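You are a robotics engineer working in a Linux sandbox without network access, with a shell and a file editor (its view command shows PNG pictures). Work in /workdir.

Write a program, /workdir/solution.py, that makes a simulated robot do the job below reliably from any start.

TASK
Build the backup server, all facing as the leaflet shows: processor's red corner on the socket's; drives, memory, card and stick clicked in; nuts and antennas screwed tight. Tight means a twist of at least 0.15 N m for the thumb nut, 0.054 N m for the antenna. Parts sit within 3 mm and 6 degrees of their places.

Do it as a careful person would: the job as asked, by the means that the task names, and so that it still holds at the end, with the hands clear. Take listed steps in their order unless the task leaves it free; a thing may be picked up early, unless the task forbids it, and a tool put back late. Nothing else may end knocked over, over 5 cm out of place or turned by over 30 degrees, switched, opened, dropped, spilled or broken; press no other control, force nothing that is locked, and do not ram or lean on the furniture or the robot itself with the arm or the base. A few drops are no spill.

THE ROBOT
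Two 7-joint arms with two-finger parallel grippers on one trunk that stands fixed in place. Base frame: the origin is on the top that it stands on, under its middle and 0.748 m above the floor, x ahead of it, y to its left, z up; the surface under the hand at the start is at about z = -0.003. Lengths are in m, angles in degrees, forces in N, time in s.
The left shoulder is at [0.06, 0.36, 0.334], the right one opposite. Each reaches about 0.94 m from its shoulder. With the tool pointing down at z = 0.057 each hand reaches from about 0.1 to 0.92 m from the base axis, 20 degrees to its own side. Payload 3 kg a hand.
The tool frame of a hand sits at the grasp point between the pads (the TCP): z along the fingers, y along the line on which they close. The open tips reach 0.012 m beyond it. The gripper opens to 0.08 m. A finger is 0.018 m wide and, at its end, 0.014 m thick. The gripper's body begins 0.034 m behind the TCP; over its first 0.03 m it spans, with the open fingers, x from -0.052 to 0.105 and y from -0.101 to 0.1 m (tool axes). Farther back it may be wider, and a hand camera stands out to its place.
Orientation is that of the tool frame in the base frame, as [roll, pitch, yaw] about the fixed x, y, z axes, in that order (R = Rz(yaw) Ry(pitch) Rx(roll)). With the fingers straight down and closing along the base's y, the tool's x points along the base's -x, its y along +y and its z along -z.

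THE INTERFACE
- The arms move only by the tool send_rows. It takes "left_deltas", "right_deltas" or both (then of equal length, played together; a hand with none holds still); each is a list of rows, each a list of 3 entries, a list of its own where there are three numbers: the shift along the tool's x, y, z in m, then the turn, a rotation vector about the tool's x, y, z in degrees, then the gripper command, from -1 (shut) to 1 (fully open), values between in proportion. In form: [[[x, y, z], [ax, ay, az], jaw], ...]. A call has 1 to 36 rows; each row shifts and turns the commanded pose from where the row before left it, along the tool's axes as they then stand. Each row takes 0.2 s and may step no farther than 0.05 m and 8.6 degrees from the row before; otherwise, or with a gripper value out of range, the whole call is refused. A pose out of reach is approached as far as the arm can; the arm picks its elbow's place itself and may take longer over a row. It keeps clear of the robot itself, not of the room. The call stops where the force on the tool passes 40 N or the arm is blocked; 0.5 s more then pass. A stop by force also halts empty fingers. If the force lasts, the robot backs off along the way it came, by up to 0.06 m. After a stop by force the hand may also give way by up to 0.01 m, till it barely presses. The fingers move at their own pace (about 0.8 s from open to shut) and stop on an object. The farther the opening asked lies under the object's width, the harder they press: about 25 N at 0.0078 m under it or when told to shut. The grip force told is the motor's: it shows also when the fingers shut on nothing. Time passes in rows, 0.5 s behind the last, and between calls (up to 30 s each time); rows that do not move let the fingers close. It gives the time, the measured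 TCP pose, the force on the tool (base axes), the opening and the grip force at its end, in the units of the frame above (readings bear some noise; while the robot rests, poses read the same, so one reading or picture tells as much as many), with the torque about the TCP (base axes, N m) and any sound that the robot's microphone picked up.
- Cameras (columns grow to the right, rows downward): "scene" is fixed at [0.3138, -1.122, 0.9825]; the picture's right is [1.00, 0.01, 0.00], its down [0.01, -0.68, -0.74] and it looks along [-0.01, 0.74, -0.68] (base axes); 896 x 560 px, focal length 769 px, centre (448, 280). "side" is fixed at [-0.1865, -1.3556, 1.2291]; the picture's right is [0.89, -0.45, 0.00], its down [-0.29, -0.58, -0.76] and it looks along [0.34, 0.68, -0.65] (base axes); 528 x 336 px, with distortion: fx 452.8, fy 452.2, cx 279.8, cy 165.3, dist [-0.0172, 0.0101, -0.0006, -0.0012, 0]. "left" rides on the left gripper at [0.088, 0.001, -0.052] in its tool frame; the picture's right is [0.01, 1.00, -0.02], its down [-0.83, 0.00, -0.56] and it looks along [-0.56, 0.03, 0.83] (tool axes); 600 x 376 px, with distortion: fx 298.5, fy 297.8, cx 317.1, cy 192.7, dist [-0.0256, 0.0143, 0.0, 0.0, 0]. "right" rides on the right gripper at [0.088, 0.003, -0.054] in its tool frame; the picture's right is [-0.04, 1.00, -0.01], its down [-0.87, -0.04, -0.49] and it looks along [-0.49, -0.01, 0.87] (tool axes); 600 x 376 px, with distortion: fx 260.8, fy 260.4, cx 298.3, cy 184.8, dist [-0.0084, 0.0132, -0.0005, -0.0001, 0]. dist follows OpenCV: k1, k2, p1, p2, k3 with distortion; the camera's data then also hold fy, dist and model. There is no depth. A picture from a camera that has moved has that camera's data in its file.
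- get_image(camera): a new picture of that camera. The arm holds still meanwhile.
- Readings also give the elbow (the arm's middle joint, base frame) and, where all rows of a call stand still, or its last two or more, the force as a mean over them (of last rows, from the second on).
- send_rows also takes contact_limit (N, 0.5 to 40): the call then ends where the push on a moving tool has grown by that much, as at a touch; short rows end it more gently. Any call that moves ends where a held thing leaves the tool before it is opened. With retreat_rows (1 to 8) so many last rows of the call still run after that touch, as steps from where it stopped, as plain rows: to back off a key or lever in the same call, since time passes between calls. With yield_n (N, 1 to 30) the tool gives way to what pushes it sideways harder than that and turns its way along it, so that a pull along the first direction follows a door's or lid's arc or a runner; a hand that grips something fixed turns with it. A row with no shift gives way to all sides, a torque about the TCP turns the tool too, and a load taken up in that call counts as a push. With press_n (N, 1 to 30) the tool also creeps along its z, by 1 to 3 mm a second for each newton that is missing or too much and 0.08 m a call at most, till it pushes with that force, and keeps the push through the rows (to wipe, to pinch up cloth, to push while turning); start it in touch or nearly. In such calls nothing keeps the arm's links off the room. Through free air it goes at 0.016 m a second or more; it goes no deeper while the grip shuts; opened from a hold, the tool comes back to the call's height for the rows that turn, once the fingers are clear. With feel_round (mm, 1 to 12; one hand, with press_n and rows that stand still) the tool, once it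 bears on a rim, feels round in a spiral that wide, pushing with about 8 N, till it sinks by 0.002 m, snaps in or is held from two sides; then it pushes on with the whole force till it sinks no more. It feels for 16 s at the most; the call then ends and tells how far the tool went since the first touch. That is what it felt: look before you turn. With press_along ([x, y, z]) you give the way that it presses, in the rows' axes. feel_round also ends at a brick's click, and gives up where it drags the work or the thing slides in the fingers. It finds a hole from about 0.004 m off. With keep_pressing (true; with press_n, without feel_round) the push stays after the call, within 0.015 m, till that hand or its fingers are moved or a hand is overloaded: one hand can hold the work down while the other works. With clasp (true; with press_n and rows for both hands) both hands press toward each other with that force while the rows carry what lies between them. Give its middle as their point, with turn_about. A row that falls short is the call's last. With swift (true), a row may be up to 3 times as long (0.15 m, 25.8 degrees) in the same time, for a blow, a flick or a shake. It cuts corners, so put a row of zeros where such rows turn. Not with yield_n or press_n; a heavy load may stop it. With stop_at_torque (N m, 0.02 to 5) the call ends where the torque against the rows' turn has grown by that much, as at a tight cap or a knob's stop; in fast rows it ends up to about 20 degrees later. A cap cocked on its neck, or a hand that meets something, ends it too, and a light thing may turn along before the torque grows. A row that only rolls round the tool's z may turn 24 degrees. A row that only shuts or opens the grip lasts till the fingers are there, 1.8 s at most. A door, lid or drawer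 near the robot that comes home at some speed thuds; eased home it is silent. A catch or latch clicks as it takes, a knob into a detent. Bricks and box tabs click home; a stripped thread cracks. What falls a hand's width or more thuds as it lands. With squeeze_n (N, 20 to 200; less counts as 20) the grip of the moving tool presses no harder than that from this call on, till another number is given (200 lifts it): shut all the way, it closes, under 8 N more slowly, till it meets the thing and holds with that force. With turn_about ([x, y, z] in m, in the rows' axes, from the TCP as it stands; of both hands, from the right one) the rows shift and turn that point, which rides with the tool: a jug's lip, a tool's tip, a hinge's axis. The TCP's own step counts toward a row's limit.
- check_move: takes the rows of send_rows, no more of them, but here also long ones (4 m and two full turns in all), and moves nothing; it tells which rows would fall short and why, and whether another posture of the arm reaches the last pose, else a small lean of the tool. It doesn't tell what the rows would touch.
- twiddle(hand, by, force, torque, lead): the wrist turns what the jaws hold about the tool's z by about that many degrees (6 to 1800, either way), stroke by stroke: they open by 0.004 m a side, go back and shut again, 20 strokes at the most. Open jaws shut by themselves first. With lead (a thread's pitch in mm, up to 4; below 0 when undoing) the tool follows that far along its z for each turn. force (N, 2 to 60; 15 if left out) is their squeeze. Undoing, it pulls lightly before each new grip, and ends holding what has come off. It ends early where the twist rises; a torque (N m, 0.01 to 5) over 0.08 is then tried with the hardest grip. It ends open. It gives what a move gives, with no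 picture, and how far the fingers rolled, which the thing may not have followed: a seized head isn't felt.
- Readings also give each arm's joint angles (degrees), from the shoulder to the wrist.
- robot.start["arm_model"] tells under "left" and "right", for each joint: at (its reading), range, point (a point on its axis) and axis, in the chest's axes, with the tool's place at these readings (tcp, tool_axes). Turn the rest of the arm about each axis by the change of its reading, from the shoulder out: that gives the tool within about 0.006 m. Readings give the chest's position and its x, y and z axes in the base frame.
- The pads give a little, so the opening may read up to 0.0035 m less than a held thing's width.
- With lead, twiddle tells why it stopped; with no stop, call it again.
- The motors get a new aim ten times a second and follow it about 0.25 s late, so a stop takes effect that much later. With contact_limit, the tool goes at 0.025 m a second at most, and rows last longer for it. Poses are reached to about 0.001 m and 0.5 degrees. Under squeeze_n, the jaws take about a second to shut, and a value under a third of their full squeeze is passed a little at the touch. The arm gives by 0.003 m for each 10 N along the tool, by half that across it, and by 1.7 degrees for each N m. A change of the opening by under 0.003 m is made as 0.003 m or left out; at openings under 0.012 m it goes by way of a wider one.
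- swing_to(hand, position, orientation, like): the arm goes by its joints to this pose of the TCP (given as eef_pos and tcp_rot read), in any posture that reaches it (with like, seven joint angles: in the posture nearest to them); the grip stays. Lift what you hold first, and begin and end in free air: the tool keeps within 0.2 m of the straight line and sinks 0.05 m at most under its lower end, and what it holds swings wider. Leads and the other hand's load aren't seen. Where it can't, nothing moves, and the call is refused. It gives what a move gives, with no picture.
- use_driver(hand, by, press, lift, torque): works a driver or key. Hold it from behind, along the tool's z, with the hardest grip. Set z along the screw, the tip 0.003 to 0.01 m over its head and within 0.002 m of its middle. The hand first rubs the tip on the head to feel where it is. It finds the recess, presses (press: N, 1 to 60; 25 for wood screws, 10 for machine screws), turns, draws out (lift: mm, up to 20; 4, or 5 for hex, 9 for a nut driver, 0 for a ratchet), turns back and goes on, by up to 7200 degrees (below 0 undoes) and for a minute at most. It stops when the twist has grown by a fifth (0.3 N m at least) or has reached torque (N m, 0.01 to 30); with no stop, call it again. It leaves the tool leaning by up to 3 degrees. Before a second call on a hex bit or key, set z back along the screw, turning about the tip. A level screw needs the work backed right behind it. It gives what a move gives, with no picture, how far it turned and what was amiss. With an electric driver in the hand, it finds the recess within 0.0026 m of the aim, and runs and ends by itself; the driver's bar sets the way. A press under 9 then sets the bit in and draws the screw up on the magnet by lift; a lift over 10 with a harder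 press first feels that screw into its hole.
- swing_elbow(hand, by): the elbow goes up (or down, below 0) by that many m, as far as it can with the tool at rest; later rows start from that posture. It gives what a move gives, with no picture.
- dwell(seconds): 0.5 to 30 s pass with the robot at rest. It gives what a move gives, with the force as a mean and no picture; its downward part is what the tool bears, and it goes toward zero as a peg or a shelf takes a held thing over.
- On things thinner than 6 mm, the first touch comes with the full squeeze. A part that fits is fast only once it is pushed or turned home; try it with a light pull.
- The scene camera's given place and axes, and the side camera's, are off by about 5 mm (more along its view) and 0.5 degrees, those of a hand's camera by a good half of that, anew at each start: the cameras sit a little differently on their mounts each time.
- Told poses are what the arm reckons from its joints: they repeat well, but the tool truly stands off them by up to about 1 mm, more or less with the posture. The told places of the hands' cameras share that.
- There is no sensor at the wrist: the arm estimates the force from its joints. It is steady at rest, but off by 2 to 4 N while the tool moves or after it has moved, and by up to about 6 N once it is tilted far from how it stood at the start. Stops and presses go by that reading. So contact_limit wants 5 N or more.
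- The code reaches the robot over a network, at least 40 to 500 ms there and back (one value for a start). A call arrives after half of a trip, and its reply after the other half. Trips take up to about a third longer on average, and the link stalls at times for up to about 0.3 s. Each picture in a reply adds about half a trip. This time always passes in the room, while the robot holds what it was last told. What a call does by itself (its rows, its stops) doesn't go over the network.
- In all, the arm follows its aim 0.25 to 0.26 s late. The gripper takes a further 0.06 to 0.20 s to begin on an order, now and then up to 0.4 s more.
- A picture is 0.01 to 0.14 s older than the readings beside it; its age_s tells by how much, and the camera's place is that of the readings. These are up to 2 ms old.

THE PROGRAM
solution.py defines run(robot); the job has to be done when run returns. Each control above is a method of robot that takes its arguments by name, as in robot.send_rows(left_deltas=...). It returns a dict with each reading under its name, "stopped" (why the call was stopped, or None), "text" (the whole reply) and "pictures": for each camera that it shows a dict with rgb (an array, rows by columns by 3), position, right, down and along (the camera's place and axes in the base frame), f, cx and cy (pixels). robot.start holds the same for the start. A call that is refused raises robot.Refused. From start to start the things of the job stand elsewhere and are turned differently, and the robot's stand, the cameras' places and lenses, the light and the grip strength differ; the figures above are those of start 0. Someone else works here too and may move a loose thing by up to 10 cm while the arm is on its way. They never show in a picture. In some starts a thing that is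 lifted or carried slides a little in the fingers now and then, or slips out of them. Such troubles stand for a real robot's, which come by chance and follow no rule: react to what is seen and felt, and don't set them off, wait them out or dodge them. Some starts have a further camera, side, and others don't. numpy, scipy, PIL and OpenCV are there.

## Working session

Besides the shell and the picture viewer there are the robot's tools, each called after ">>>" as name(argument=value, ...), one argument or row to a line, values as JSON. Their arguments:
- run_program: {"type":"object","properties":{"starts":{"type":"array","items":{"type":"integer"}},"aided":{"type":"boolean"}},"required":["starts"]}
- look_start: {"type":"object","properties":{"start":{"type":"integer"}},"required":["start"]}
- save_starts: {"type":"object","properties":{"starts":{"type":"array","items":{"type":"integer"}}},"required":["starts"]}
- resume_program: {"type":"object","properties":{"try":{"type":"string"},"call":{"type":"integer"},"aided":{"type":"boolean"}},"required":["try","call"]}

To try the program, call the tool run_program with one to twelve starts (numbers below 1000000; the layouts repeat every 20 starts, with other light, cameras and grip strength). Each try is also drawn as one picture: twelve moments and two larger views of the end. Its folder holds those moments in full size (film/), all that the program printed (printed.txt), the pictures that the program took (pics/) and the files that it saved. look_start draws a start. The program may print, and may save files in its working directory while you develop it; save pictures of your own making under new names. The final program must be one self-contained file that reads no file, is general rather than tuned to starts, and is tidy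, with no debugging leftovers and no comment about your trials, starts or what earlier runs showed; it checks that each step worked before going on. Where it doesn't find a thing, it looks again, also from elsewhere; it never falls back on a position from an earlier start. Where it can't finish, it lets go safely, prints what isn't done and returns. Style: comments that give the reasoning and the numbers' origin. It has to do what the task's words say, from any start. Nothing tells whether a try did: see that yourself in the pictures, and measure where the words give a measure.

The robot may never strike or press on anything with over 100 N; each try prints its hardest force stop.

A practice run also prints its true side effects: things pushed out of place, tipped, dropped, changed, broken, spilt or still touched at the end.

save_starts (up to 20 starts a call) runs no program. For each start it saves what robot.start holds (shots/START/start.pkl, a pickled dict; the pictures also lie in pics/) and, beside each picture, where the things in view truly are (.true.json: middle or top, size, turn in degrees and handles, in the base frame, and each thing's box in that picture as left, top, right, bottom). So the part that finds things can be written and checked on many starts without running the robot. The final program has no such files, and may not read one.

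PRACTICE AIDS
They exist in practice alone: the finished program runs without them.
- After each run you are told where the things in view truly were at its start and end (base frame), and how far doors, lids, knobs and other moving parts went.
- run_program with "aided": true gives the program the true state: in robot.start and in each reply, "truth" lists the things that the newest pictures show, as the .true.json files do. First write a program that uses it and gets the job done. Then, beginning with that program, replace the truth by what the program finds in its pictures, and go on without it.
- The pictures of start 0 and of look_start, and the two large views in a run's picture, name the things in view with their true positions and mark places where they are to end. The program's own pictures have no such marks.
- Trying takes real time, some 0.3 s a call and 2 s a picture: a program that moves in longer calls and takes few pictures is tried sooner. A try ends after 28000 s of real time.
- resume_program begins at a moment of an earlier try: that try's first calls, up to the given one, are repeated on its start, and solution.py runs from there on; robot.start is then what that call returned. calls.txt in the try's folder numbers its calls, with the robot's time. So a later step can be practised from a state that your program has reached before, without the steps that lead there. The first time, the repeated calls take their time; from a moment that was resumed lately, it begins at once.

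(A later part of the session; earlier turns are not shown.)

```bash
cd /workdir && sed -n 1,345p src/60_job.py
```

```text
# ---------------------------------------------------------------------------------------------
# The job
# ---------------------------------------------------------------------------------------------

CLEAR_HEIGHT = 155          # over the tallest thing (an antenna on the server), wherever it may stand
GENTLE_STEP = 10            # a row's length near things: 50 mm/s, at which a late stop stays under 100 N
ATTEMPTS = 7


class Job:
    def __init__(self, robot):
        self.arms = [Arm(robot, 'left'), Arm(robot, 'right')]
        self.scene = Scene([arm.shoulder for arm in self.arms])
        self.working = None         # the one arm that is over the table
        self.grip = None            # while a part is in the hand
        self.taken_from = None

    # Getting about -----------------------------------------------------------------------------

    def park(self, arm):
        """Take the hand aside, and turn the narrow side of the shoulder to the work."""
        if apart(arm.aim, arm.aside).max() > 5:
            arm.follow(arm.route(arm.aim, arm.aside, arm.aside[2, 3]))
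        arm.swing(arm.aside, arm.posture(arm.aside, -45 * arm.side))

    def use(self, arm):
        """The hands do not keep clear of each other by themselves, so one works at a time."""
        if arm is not self.working:
            if self.working is not None:
                self.park(self.working)
            arm.swing(arm.aside)
            self.working = arm

    def moving(self, arm, pose, grip):
        """The hand at that pose, with what it carries."""
        if grip is None:
            return arm.hand(pose, arm.opening)
        return arm.hand(pose, grip.width) + [grip.part.body.at(pose @ inverse(grip.hold))]

    def clear_height(self, arm, pose, grip):
        """The height of the tool at which it and its load pass over everything but the leaflet."""
        return CLEAR_HEIGHT + pose[2, 3] - min(body.bottom for body in self.moving(arm, pose, grip))

    def way(self, arm, start, end, grip=None):
        """The lowest way that keeps 12 mm from everything, or else the one that keeps farthest."""
        def room(pose):
            return self.scene.room(self.moving(arm, pose, grip), grip and grip.part)

        def ways():
            if length((end - start)[:2, 3]) < 120:
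                yield [], arm.route(start, end), []
                lowest = max(start[2, 3], end[2, 3])
            else:
                lowest = max(self.clear_height(arm, pose, grip) for pose in (start, end))
            for height, straight in itertools.product(lowest + np.array([0, 40, 90, 150, 220]), (0, 50)):
                a, b = (shift(z=np.clip(height - pose[2, 3], 0, straight)) @ pose for pose in (start, end))
                yield [a] * bool(straight), arm.route(a, b, height), [end] * bool(straight)

        tried, enough = [], min(12, room(start) - 0.5, room(end) - 0.5)
        for up, across, down in ways():
            tried.append((up + across + down, min(map(room, across))))
            if tried[-1][1] > enough:
                break
        if best(tried)[1] < min(enough, 5): log('  TIGHT WAY', round(best(tried)[1], 1), round(enough, 1)) #dev
        return best(tried)[0]

    def go(self, arm, pose, step=ROW_SHIFT):
        self.use(arm)
        arm.move(self.way(arm, arm.aim, pose, self.grip), step)

    def untwist(self):
        """Near its shoulder an arm works itself into twisted postures, from which it would not get far."""
        arm = self.working
        if abs(arm.joints[2]) > 50 or abs(arm.joints[4]) > 70:
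            log('  untwist', np.round(arm.joints), quiet=True) #dev
            height = self.clear_height(arm, arm.aim, self.grip) + 50        # a swing may sink that far
            above = arm.eased(shift(z=max(height - arm.aim[2, 3], 0)) @ arm.aim)
            if self.scene.room(self.moving(arm, above, self.grip), self.grip and self.grip.part) > 50:
                arm.follow(self.way(arm, arm.aim, above, self.grip), 3 * GENTLE_STEP)
                arm.swing(above)

    def look_from(self, arm, poses):
        """A list with the picture from the first of the poses that is free and in reach, if any is."""
        self.use(arm)
        free = (pose for pose in poses if abs(arm.twist(pose)) < 155
                and self.scene.room(self.moving(arm, pose, self.grip), self.grip and self.grip.part) > 18)
        for pose in itertools.islice(free, 10):
            way = self.way(arm, arm.aim, pose, self.grip)
            if arm.reaches(way):
                arm.follow(way)
                return [self.look(arm)]
        log('  no viewpoint') #dev
        return []

    # Looking -----------------------------------------------------------------------------------

    def look(self, arm):
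        view = arm.look()
        if self.grip is not None:
            self.grip.part.body = self.grip.part.body.at(arm.pose @ inverse(self.grip.hold))
            view.load = [self.grip.part.body]
        return view

    def sweep(self, arm, xs, ys):
        """Pictures from over a grid of places; higher ahead, where the leaflet stands 260 mm tall."""
        places = [(x, y) for row, y in enumerate(ys) for x in xs[::-1 if row % 2 else 1]]
        return [view for x, y in places for view in self.look_from(
            arm, (arm.viewpoint(np.array([x, y, max(340, 200 + 0.45 * x)]), 0, 0, (380 - x) / 20 - more)
                  for more in (0, 15, 30)))]

    def sweep_table(self):
        return [view for arm in sorted(self.arms, key=lambda arm: arm is not self.working)
                for view in self.sweep(arm, (230, 370, 490), arm.side * np.array([440, 270, 100]))]

    def survey(self):
        """Find the server, measure the cameras' mounts on it, and find the parts."""
        scene = self.scene
        views = self.sweep_table()
        scene.server = find_server(views)
        leaflet = find_leaflet(views, scene.server.pose[2, 3])
        scene.fixed.append(leaflet.at(shift(x=-5) @ leaflet.pose))      # it is known no better than that
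        middle, around = scene.server.middle, []
        for arm in sorted(self.arms, key=lambda arm: arm is not self.working):
            bearing = np.degrees(np.arctan2(*(middle - arm.shoulder)[1::-1]))
            for twist, slant, distance in ((0, 0, 280), (75, 20, 260), (-10, 38, 240), (-90, 20, 260), (-175, 40, 240)):
                around += self.look_from(arm, (arm.viewpoint(middle, distance + more, bearing + arm.side * twist,
                                                             slant + (30 - slant) * more / 100) for more in (0, 40, 80)))
        around += [view for view in views if view.sees(scene.server.corners).mean() > 0.9]
        for ways in (leeway(4, 8, 0.3, 1.5), leeway(0.7, 1, 0.1, 0.2)):
            scene.server = calibrate(scene.server, around, ways)
        scene.table = scene.server.pose[2, 3]
        balance(scene.server, around)
        log('server', six(scene.server.pose), scene.server.scale, len(around), 'leaflet', six(leaflet.pose)); dump_cal(self) #dev
        scene.ground, scene.first_views = find_ground(views, scene.server), views
        scene.find_missing(views, WORK_AREA)

    def look_again(self, part):
        """Look for a part round the place where it was last, and then over the whole table."""
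        if part.last_seen is not None:
            x, y = np.clip(part.last_seen[0], 260, 440), part.last_seen[1]
            views = self.sweep(self.arms[int(y < 0)], (x - 70, x + 70), (y - 90, y, y + 90))
            self.scene.find_missing(views, area_round(part.last_seen, 170), anywhere=True)
        if part.body is None:
            self.scene.find_missing(self.sweep_table(), WORK_AREA, anywhere=True)
        if part.body is None:
            raise Trouble('it is nowhere to be seen')

    def close_views(self, grip, leaving=False):
        """Two near pictures of a part: one from about where the grip comes, one at a wide angle to it."""
        arm, tool, views = grip.arm, grip.tool, []
        arm.opening = WIDEST
        aims = [tool, arm.eased(tool_pose(tool[:3, 3], heading_of(tool)), 0.8)]
        aims = aims[:1] if apart(*aims)[1] < 4 else aims
        for angles in [(80, -80, 55, -55, 115, -115), (0, 20, -20, 180)][::-1 if leaving else 1]:
            poses = [(0.5 * back + 0.4 * abs(abs(angle) - angles[0]), aim @ turn(z=angle) @ shift(z=-back))
                     for aim in aims for angle in angles for back in (65, 100, 135, 175)]
            poses.sort(key=lambda pair: pair[0] + arm.effort(pair[1]))
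            views += self.look_from(arm, (pose for _, pose in poses))
        return views

    def track_server(self, views):
        """Follow the server's small shifts. False if the last picture does not show it where it was."""
        scene = self.scene
        hiding = scene.bodies(scene.server, self.grip and self.grip.part)
        level_server = scene.server.at(shift(z=scene.table - scene.server.pose[2, 3]) @ scene.server.pose)
        server, _ = fit(level_server, views, leeway(1.5, 0.1, 0, 0.6), hiding, 150)
        score = fit(server, views[-1:], leeway(0.3, 0.1, 0, 0.1), hiding)[1]
        log('  server', len(views), six(inverse(scene.server.pose) @ server.pose), round(score, 2), quiet=score > .45 and apart(scene.server.pose, server.pose).max() < 1.5) #dev
        if score > 0.35:
            scene.put_server(server)
        return score > 0.35

    def find_server_again(self, arm):
        scene = self.scene
        x, y = np.clip(scene.server.middle[0], 280, 400), scene.server.middle[1]
        views = self.sweep(arm, (x - 70, x + 70), (y - 110, y + 110, y))
        server = scene.server.at(find_server(views).pose)
        server.pose[2, 3] = scene.table
        fits = []
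        for start in (scene.server, server):
            scene.put_server(start)
            fits.append(fit(start, views, leeway(4, 0.1, 0, 2), scene.bodies(start, self.grip and self.grip.part), 200))
        scene.put_server(best(fits)[0])
        log('  SERVER AGAIN', six(scene.server.pose), [round(f[1], 2) for f in fits]) #dev

    def measure_near(self, part, views):
        """The part as near pictures show it, or None if they do not show it where it was."""
        scene, kind, before = self.scene, part.kind, part.body
        others, area = scene.bodies(part), area_round(before.middle, before.shape.radius + 20)
        (body, score), enough = scene.measure(faced(kind, before, views, others), views, others, 1.2, True), 0.4
        for attitudes in (UPRIGHT, kind.fallen):
            for start, _ in scene.search(kind, views, area, others, attitudes):
                if length(start.middle - before.middle) < 15:
                    other, enough = scene.measure(start, views, others, 1.2, True), 0.27    # its colour is there
                    body, score = other if other[1] > score + 0.02 else (body, score)
            if score > 0.45 and lean_of(before.pose) < 45:
                break
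        self.note = round(score, 2), enough, round(lean_of(body.pose)) #dev
        if score < enough:
            return None
        if lean_of(body.pose) < 8:                              # it leans in its slot, and the fingers will right it
            body = scene.settled(body)
        angle = yaw_of(inverse(body.pose) @ before.pose)        # of its like faces, keep the one that was planned with
        alike = 180 if lean_of(body.pose) > 45 else 90 if kind is PROCESSOR else min(kind.period, 180)
        return faced(kind, body.at(body.pose @ turn(z=angle - wrap(angle, alike))), views, others)

    def has_left(self, part, views):
        """Whether the pictures show enough of a part's place to tell that it is not there."""
        hiding = self.scene.bodies(part)
        if sum(edges.share.sum() for edges in edges_of(part.body, views, hiding, 1)) < 40:
            return False
        return fit(part.body, views, leeway(2, 5, 1, 3), hiding, 100)[1] < 0.25

    def locate(self, part, views):
        """Measure a part in near pictures. False if it or a neighbour is not where it was."""
        scene, before = self.scene, part.body
        body = self.measure_near(part, views)
        part.body = body or before
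        log('  located', len(views), six(inverse(before.pose) @ part.body.pose), *self.note, true_error(part), faced.note if part.kind.front else '', quiet=self.note[0] > .42 and true_error.size < 1.4 and len(views) > 1 and not self.note[2]) #dev
        gone = [other for other in scene.parts if other is not part and other.body and other.seat is None
                and other.body.gap(before) < 120 and self.has_left(other, views)] + [part] * (body is None)
        for other in gone:
            log('  MOVED', other.kind.name, true_error(other)) #dev
            scene.refuted += [(other.kind, other.body.middle)] * (other is part)
            other.lose()
        for other in gone:
            if other.body is None:
                self.look_again(other)
        return not gone and (apart(before.pose, part.body.pose) < (12, 16)).all()

    # Taking a part -----------------------------------------------------------------------------

    def in_reach(self, grip, *onwards):
        """Whether the arm can take the part where it is, and carry it to a further pose of the part."""
        arm = grip.arm
        self.use(arm)
        poses = arm.route(arm.aim, grip.tool, self.clear_height(arm, grip.tool, None))
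        for pose in onwards:
            poses += arm.route(grip.tool, pose @ grip.hold, self.clear_height(arm, grip.tool, grip))
        return arm.reaches(poses)

    def takers(self, giving_arm, part, seats):
        arms = [arm for arm in self.arms if arm is not giving_arm]
        grips = sorted(grips_from_top(arms, part, seats, self.scene.server), key=lambda grip: grip.cost)
        cheapest = {}                                           # of the seats that one hold can go to
        for grip in grips:
            if grip.cost < 170 and grip.hold.tobytes() not in cheapest and fits_at_seat(grip, self.scene):
                cheapest[grip.hold.tobytes()] = grip
        return list(cheapest.values())

    def grip_to_seat(self, arms, part, seats):
        """The easiest grip that takes the part straight to one of the seats, if there is any."""
        scene, beyond = self.scene, set()
        grips = (grip for grip in with_room(grips_from_top(arms, part, seats, scene.server), scene)
                 if (grip.arm, grip.hold.tobytes()) not in beyond and fits_at_seat(grip, scene))
        for grip in itertools.islice(grips, 60):
            log('  option', grip.note, grip.arm.name, 'w', round(grip.width), 'lean', round(180 - lean_of(grip.tool)), 'along', round(grip.hold[0, 3]), quiet=grip.note[0] < 70) #dev
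            if not self.in_reach(grip):
                beyond.add((grip.arm, grip.hold.tobytes()))
            elif self.in_reach(grip, scene.server.pose @ grip.seat):
                return grip
        return None

    def grip_to_hand(self, arms, part, seats):
        """The easiest grip that takes the part to the other hand, if there is any."""
        takers = {arm: self.takers(arm, part, seats) for arm in arms}
        for grip in itertools.islice(with_room(grips_from_above(arms, part), self.scene), 120):
            if any(self.in_reach(grip, pose) for _, pose in meetings(grip, takers[grip.arm])[:2]):
                log('  pick', grip.note, grip.arm.name, 'w', round(grip.width), 'lean', round(180 - lean_of(grip.tool)), six(grip.hold)) #dev
                return grip
        return None

    def make_room(self, part):
        """The tall drives may keep the hands off a part. Stand one in a bay, to be clicked in when its turn comes."""
        drives = [other for other in self.scene.parts if other.kind is DRIVE]
        if part.kind is DRIVE or not any(drive.body and drive.seat is None
                                         and length(drive.body.middle - part.body.middle) < 200 for drive in drives):
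            return False
        log('  MAKE ROOM') #dev
        self.fill(DRIVE, [bay for bay in BAYS if not any(drive.sits_at(bay) for drive in drives)][-1], loosely=True)
        return True

    def choose(self, part, seats):
        while True:
            if part.body is None:
                self.look_again(part)
            self.untwist()
            arms = sorted(self.arms, key=lambda arm: arm is not self.working)
            grip = self.grip_to_seat(arms, part, seats) if lean_of(part.body.pose) < 50 else None
            if grip is None and part.seat is None:
                if lean_of(part.body.pose) < 8 and self.make_room(part):
                    continue
                grip = self.grip_to_hand(arms, part, seats)
                if grip is None and self.make_room(part):
                    continue
            if grip is None:
                part.passed_over += 1
                raise Trouble('no hand gets at it')
            return grip

    def approach(self, grip):
        grip.arm.set_jaws(grip.opening)
        self.go(grip.arm, grip.hover, GENTLE_STEP)

    def close_on(self, grip):
        """From the hover, go over the part and shut the fingers."""
        arm, part = grip.arm, grip.part
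        part.missed.append(grip.tool)                           # till it is known to have worked
        if arm.feel_to(grip.tool, 4, 15) and apart(arm.pose, grip.tool)[0] > 2:
            raise Trouble('the fingers met something')
        held = inverse(arm.pose) @ part.body.pose
        arm.set_jaws(0)
        log('  width', round(arm.width, 1), round(grip.width, 1), arm.reply[arm.name + '_grasp_force'], arm.force, quiet=abs(arm.width - grip.width + 1) < 1.5) #dev
        if not max(grip.width - 5, 0.9) < arm.width < grip.width + 2.5:         # the pads give by up to 3.5 mm
            if part.seat is not None and arm.width < grip.width / 2:
                part.lose()
            raise Trouble('the fingers did not close on it')
        part.missed.pop()
        # Closing has centred the part between the pads and laid it flat against them.
        across = (held @ grip.hold)[:3, 1]
        held = nudged(held, np.r_[0, -(held @ grip.hold)[1, 3], 0, np.degrees(np.cross(across, [0, 1, 0]))], np.zeros(3))
        grip.hold, grip.width, self.grip, arm.heard = inverse(held), arm.width, grip, ''

    def lift_out(self):
        """Draw the part out of its holder, twisting it to and fro: if it jammed, the light mat would come along."""
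        arm, shape = self.grip.arm, self.grip.part.kind.shape
        twist = min(4.5, np.degrees(0.8 / shape.high[0]))       # its ends move by a little more than the slot's play
        steps = [(0, 0, 0.6 * row, 0, 0, twist * np.sin(row * np.pi / 3)) for row in range(1, 25)] + [(0, 0, 24, 0, 0, 0)]
        arm.move([nudged(arm.aim, np.array(step), self.grip.part.body.middle) for step in steps], 2.5)

    def take_in_seat(self, part, seats):
        grip = self.choose(part, [min(seats, key=lambda seat: apart(seat, part.seat)[1])])
        self.approach(grip)
        if not self.track_server([grip.arm.look()]):
            self.find_server_again(grip.arm)
        self.approach(grip)
        self.close_on(grip)

    def take(self, part, seats):
        for _ in range(4):
            grip = self.choose(part, seats)
            views = self.close_views(grip)
            if not views or self.locate(part, views):
                break
```

```bash
cd /workdir && sed -n 346,700p src/60_job.py
```

```text
        else:
            raise Trouble('its place stays in doubt')
        self.approach(grip)
        score = fit(part.body, [grip.arm.look()], leeway(0.7, 0.5, 1.5, 1), self.scene.bodies(part))[1]
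        log('  pre', round(score, 2), true_error(part), quiet=score > .38 and true_error.size < 1.6) #dev
        if score < 0.3:                                         # someone may have moved it just now
            views = self.close_views(grip)
            if views and not self.locate(part, views):
                raise Trouble('it was moved')
            self.approach(grip)
        self.close_on(grip)
        self.taken_from = part.body.pose
        self.lift_out()

    def hand_over(self, seats):
        """Hold the part out to the other hand, which looks at it and takes it by its top."""
        giver, scene = self.grip, self.scene
        part, other = giver.part, self.arms[giver.arm is self.arms[0]]
        other.swing(other.aside)
        for taker, pose in meetings(giver, self.takers(giver.arm, part, seats))[:12]:
            if all(grip.arm.reaches(grip.arm.route(grip.arm.aim, pose @ grip.hold, MEETING_PLACE[2] + 20))
                   for grip in (giver, taker)):
                break
        else:
            raise Trouble('the other hand does not get at it')
        log('  meeting', round(taker.width), six(taker.hold), six(pose)) #dev
        self.go(giver.arm, pose @ giver.hold, 2 * GENTLE_STEP)
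        part.body = part.body.at(giver.arm.pose @ inverse(giver.hold))
        self.grip, self.working, scene.other_hand = None, taker.arm, giver.hand(part.body.pose, giver.width)
        try:
            views = self.close_views(taker)
            body, score = fit(part.body, views, leeway_about(giver.tool, part.body, (2, 1, 2, 1, 4, 1)),
                              scene.other_hand, 200)
            log('  offered', len(views), six(inverse(part.body.pose) @ body.pose), round(score, 2), true_error(part, body)) #dev
            if score < 0.25:
                raise Trouble('it is not seen in the fingers')
            part.body = body
            self.approach(taker)
            self.close_on(taker)
        finally:
            keeper, leaver = (taker, giver) if self.grip else (giver, taker)
            self.grip, self.working, scene.other_hand = keeper, keeper.arm, []
            leaver.arm.set_jaws(leaver.width + 8)
            leaver.arm.follow([leaver.arm.aim @ shift(z=-110)], GENTLE_STEP)
            self.park(leaver.arm)

    # Putting it in -----------------------------------------------------------------------------

    def over_seat(self, height, beside=(0, 0)):
        """The tool's pose with the part that far over its home."""
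        return self.scene.server.pose @ self.grip.seat @ shift(*beside, height) @ self.grip.hold

    def off_seat(self):
        """Where the held part is, seen from its home."""
        return inverse(self.scene.server.pose @ self.grip.seat) @ self.grip.arm.pose @ inverse(self.grip.hold)

    def bring(self, rim):
        """Carry the part over its seat, and see that the server is still there before going lower."""
        arm, views = self.grip.arm, []
        for height, step in ((CLEAR_HEIGHT - self.grip.seat[2, 3], 3 * GENTLE_STEP), (rim + 16, GENTLE_STEP)):
            self.go(arm, self.over_seat(height), step)
            views.append(self.look(arm))
            if not self.track_server(views):
                before = self.scene.server.pose
                self.find_server_again(arm)
                if apart(before, self.scene.server.pose).max() > 3:
                    raise Trouble('the server is not where it was')
                self.go(arm, self.over_seat(height), step)

    def enter(self):
        """Get the part into the mouth of its seat.

        The play is some 0.3 mm a side, and camera and arm are good to 0.5 mm. So the part is set down
        lightly, and where it bears on the rim it is lifted and set down a little beside, in the order
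        of a sunflower's seeds. Nothing is dragged over the rim.
        """
        grip, arm, kind = self.grip, self.grip.arm, self.grip.part.kind
        rim = expected = (kind.rim - kind.floor) * self.scene.server.scale
        self.bring(rim)
        seed, height, probes, depth = 0, rim + 6, [], 0.55 * kind.mouth
        notes = [] #dev
        for count in range(45):
            beside = 0.45 * np.sqrt(seed) * np.array([np.cos(2.4 * count), np.sin(2.4 * count)])
            if probes and min(probes)[0] < rim - depth:         # as the rim has turned out, that one was in
                beside, probes = min(probes)[1:], []
            arm.move([shift(z=max(height, rim) + 4 - self.off_seat()[2, 3]) @ arm.pose,
                      self.over_seat(max(height, rim) + 4, beside)], 4)
            arm.feel_to(self.over_seat(rim - min(kind.mouth + 0.8, 4.5), beside), 1.6, 14)
            height = self.off_seat()[2, 3]
            notes.append(np.r_[self.off_seat()[:2, 3], height - expected].round(1)) #dev
            if height < rim - depth or 'snap' in arm.heard:
                log('  entered', len(notes), *notes[:-1][:2], notes[-1], quiet=len(notes) < 3) #dev
                grip.hold = shift(*self.off_seat()[:2, 3], rim - expected) @ grip.hold
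                grip.part.seat, grip.part.turned = grip.seat, 0
                return
            probes.append((height, *beside))
            seed = 0 if height > rim + 1.5 or count == 12 else seed + 1
            rim = max(rim, height)                              # the part may have slid down in the fingers
        log('  not entered', *notes[:8]) #dev
        raise Trouble('it does not enter its seat')

    def lower(self):
        """Lower the part in its seat till it bears."""
        for height, step in ((10, 4), (-1.5, 1.6)):
            if self.off_seat()[2, 3] > height + 2:
                self.grip.arm.feel_to(shift(z=height - self.off_seat()[2, 3]) @ self.grip.arm.aim, step, 12)

    def push_home(self):
        """Push no harder than it takes: catches want 5 to 25 N. True if it feels and sounds like home."""
        arm, kind = self.grip.arm, self.grip.part.kind
        hardest, stalled = 32 if kind.clicks else 20 if kind is CELL else 0, 0
        notes = [] #dev
        for _ in range(30):
            height, force = self.off_seat()[2, 3], arm.force
            home = 'snap' in arm.heard if kind.clicks else height < 1
            stalled = stalled + 1 if length(force) > max(hardest, 12) else 0
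            notes.append((round(height, 1), round(force[2]))) #dev
            bears = (arm.pose - arm.aim)[2, 3] > 1.2 and force[2] > 4
            if bears and (home or not hardest) or stalled > 3 or height < -5:       # the last: it slides in the fingers
                break
            # A millimetre more is 3 to 6 N. The arm bends aside under a push; 0.1 mm a newton undoes most of that.
            aside = 0.1 * (force[:2] - force[:2].clip(-2, 2))
            arm.lean_on(shift(*aside, 0 if stalled else -1) @ arm.aim)
        log('  pushed', len(notes), *notes[:-1][-2:], notes[-1], force[:2], six(self.off_seat()), arm.heard, quiet=len(notes) < 12 and abs(height) < 1.2) #dev
        arm.lean_on(shift(z=(arm.pose - arm.aim)[2, 3] - 0.3) @ arm.aim)
        return home and abs(height) < 1.5 and kind is not PROCESSOR     # its socket is too shallow to go by feel

    def widest_stroke(self):
        """The pose from which the wrist has room for the widest stroke round the screwed part, and its angle."""
        arm, grip = self.grip.arm, self.grip
        now = arm.twist(arm.aim)
        for first, angle in [*((first, 180) for first in (90, 130, 50)),
                             *((first, 90) for first in (45, 90, 0, 135, -45)), (now + 20, 40)]:
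            twists = np.r_[np.linspace(now, first, 12), np.linspace(first, first - angle, 12)]
            poses = [arm.aim @ turn(z=now - twist) for twist in twists]
            if all(self.scene.room(arm.hand(pose, grip.width + 9), grip.part) > 2 for pose in poses) and arm.reaches(poses):
                break
        log('  stroke', round(first), angle, round(now), quiet=angle == 180) #dev
        return poses[11], angle

    def wind_back(self, start, opening):
        """Each stroke starts from the same place, or the light server would be walked over the table."""
        arm = self.grip.arm
        arm.set_jaws(opening)
        arm.roll(arm.twist(arm.aim) - arm.twist(start))
        arm.move([shift(z=(arm.aim - start)[2, 3] - min(self.off_seat()[2, 3] + 1, 0)) @ start])

    def run_down(self, start, angle):
        """Screw the part on till shortly before it bears."""
        arm, part = self.grip.arm, self.grip.part
        while part.turned + angle / 2 < part.kind.thread * part.body.scale:
            self.wind_back(start, self.grip.width + 9 if part.turned else 0)    # held till its thread has caught
            arm.set_jaws(0)
            if arm.width < self.grip.width / 2:
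                raise Trouble('it has left its thread')
            arm.roll(angle, PITCH)
            part.turned += angle
        show(self, 'run down') #dev

    def tighten(self, start, angle):
        """Turn on till the twist has twice reached two thirds more than asked for: the arm only estimates it.

        True if the part first ran on freely, as it does on a thread that has been met squarely.
        """
        arm, asked = self.grip.arm, self.grip.part.kind.tight
        torque, reached, rolled = asked * 5 / 3, 0, 0
        while rolled < 3000 and torque > 1.1 * asked:
            self.wind_back(start, self.grip.width + 9)
            stopped = arm.call('twiddle', hand=arm.name, by=min(angle, 120), force=60, lead=PITCH, torque=torque)
            show(self, 'twiddle') #dev
            if not stopped:
                reached, rolled = 0, rolled + min(angle, 120)
            elif 'torque asked for' in stopped:
                reached += 1
            elif 'slip' in stopped:                             # a weak grip does not get that far
                torque *= 0.9
            else:
                raise Trouble(stopped)
            if reached == 2:
                return rolled > 0
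        raise Trouble('it did not come tight')

    def let_go(self):
        grip, arm, part = self.grip, self.grip.arm, self.grip.part
        part.body = part.body.at(arm.pose @ inverse(grip.hold))
        if part.seat is not None:
            part.seat = grip.seat @ shift(z=max(self.off_seat()[2, 3], 0))
            self.scene.put_server(self.scene.server)
        self.grip = None
        arm.set_jaws(grip.width + 6)
        arm.rise(length(grip.lift) + 25)

    def inspect(self, grip):
        """See from two sides how the part sits. True if it is well inside the task's 3 mm and 6 degrees."""
        part, scene, kind = grip.part, self.scene, grip.part.kind
        views = self.close_views(grip, leaving=True)
        if not self.track_server(views):
            self.find_server_again(grip.arm)
            views = self.close_views(grip)
        home, others = part.body.at(scene.server.pose @ grip.seat), scene.bodies(part)
        seen, score = best(fit(faced(kind, body, views, others) if kind is PROCESSOR else body, views, ways, others)
                           for body in (home, part.body) for ways in (leeway(0.4, 0.4, 0.3, 0.5), leeway(1, 2, 2, 1)))
        off, angle = seen.middle - home.middle, lean_of(seen.pose) if kind.tight else apart(seen.pose, home.pose)[1]
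        log('  seated', off.round(1), round(angle, 1), round(score, 2), 'true', true_error(part, home), quiet=length(off) < 1.2 and angle < 2 and score > .4 and true_error.size < 1.5) #dev
        if score < 0.25:
            part.lose()
        elif length(off) < 2.2 and angle < 4.5:
            return True
        elif (kind.clicks or kind.tight) and length(off[:2]) < 3:
            part.seat = grip.seat @ shift(z=max(off[2], 0))
            scene.put_server(scene.server)
        else:
            part.body, part.seat = seen, None       # it is lifted and set in anew
        return False

    def put_back(self):
        """Set the held part down where it was taken."""
        arm, tool = self.grip.arm, self.taken_from @ self.grip.hold
        self.go(arm, shift(z=25) @ tool, 2 * GENTLE_STEP)
        arm.feel_to(shift(z=-2) @ tool, 2, 10)
        self.let_go()

    # The whole ---------------------------------------------------------------------------------

    def install(self, part, seats, loosely):
        again = part.seat is not None
        if self.grip is None:
            (self.take_in_seat if again else self.take)(part, seats)
        if not again:
            self.untwist()
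            if self.grip.seat is None:
                self.hand_over(seats)
            self.enter()
        grip, kind = self.grip, part.kind
        self.lower()
        if kind.tight and lean_of(grip.arm.aim) < 178.5:        # it waits on its post for an upright hand
            self.let_go()
            return self.install(part, seats, loosely)
        if kind.tight:
            self.push_home()
            stroke = self.widest_stroke()
            self.run_down(*stroke)
            sure = loosely or self.tighten(*stroke)
        else:
            sure = loosely or self.push_home()
        self.let_go()
        if not sure and not (self.inspect(grip) and (again or 'snap' in grip.arm.heard or not kind.clicks)):
            raise Trouble('it is not home')
        if not loosely:
            part.seat, part.home = grip.seat, True
            self.scene.put_server(self.scene.server)

    def recover(self):
        """After a trouble, get the hand into free air and find out what has become of its part."""
        arm, grip = self.working, self.grip
        if arm is None:
            return
        arm.follow([arm.pose])
        if grip is not None and arm.width < grip.width / 2:
            off = self.off_seat() if grip.seat is not None else shift(x=np.inf)
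            if length(off[:2, 3]) < 3 and off[2, 3] < grip.part.kind.rim - grip.part.kind.floor + 20:
                grip.part.seat = grip.seat          # it may have dropped into its seat
            else:
                grip.part.body, self.grip = grip.part.body.at(arm.pose @ inverse(grip.hold)), None
                grip.part.lose()
        if self.grip is not None and grip.part.seat is not None:
            self.let_go()
            self.inspect(grip)
        elif arm.aim[2, 3] < CLEAR_HEIGHT:
            if self.grip is None:
                arm.set_jaws(max(arm.opening, arm.width + 6))
            arm.rise(40)

    def fill(self, kind, place, loosely=False):
        """Get a part of that kind home at the place. The one nearest to the robot goes first, while there is room."""
        scene, part, held = self.scene, None, 0
        seats = [scene.seat(kind, place, angle) for angle in range(0, 360, kind.period)]
        for attempt in range(ATTEMPTS):
            try:
                if attempt:
                    self.recover()
                    held = held + 1 if self.grip else 0
                    if held == 2 or held and self.grip.part is not part:
                        self.put_back()
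                free = [other for other in scene.parts if other.kind is kind and (other.seat is None or other.sits_at(place))]
                part = min(free, key=lambda other: (other.seat is None, other.passed_over, other is not part,
                                                    other.body.middle[0] if other.body else 0))
                log('==', kind.name, part.body and part.body.middle.round(), '%ds' % REC.t) #dev
                return self.install(part, seats, loosely)
            except Trouble as trouble:
                why = trouble
                log('  TROUBLE', str(trouble)[:80]) #dev
            except Exception: log(__import__('traceback').format_exc()[-700:]); why = 'CRASH'; break #dev
        raise Trouble(f'{kind.name}: {why}')

    def build(self):
        """Do the leaflet's steps in their order."""
        for arm in self.arms:
            arm.follow([shift(z=max(340 - arm.aim[2, 3], 0)) @ arm.aim])
        for arm in sorted(self.arms, key=lambda arm: -arm.side * arm.aim[1, 3]):
            self.park(arm)
        self.survey()
        for kind in LEAFLET_ORDER:
            if kind is NUT:         # the fan overhangs the fins: one nut alone, once tight, would lever it up
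                self.fill(kind, kind.places[-1], loosely=True)
            for place in kind.places:
                try: self.fill(kind, place); continue #dev
                except Trouble as trouble: log('GIVEN UP', trouble); self.leave_off(); continue #dev
                self.fill(kind, place)

    def leave_off(self):
        """Set down what is still in the hand, and take the hand away."""
        for step in (self.recover, lambda: self.grip and self.put_back(),
                     lambda: self.working and self.park(self.working)):
            try:
                step()
            except Trouble as trouble:
                print('While leaving off:', trouble)


def run(robot):
    robot = start_log(robot) #dev
    job = Job(robot)
    try:
        job.build()
    except Trouble as trouble:
        print('Stopped:', trouble)
    job.leave_off()
    left = [part.kind.name for part in job.scene.parts if not part.home]
    print('Not done: ' + ', '.join(left) if left else 'The server is built.')
```

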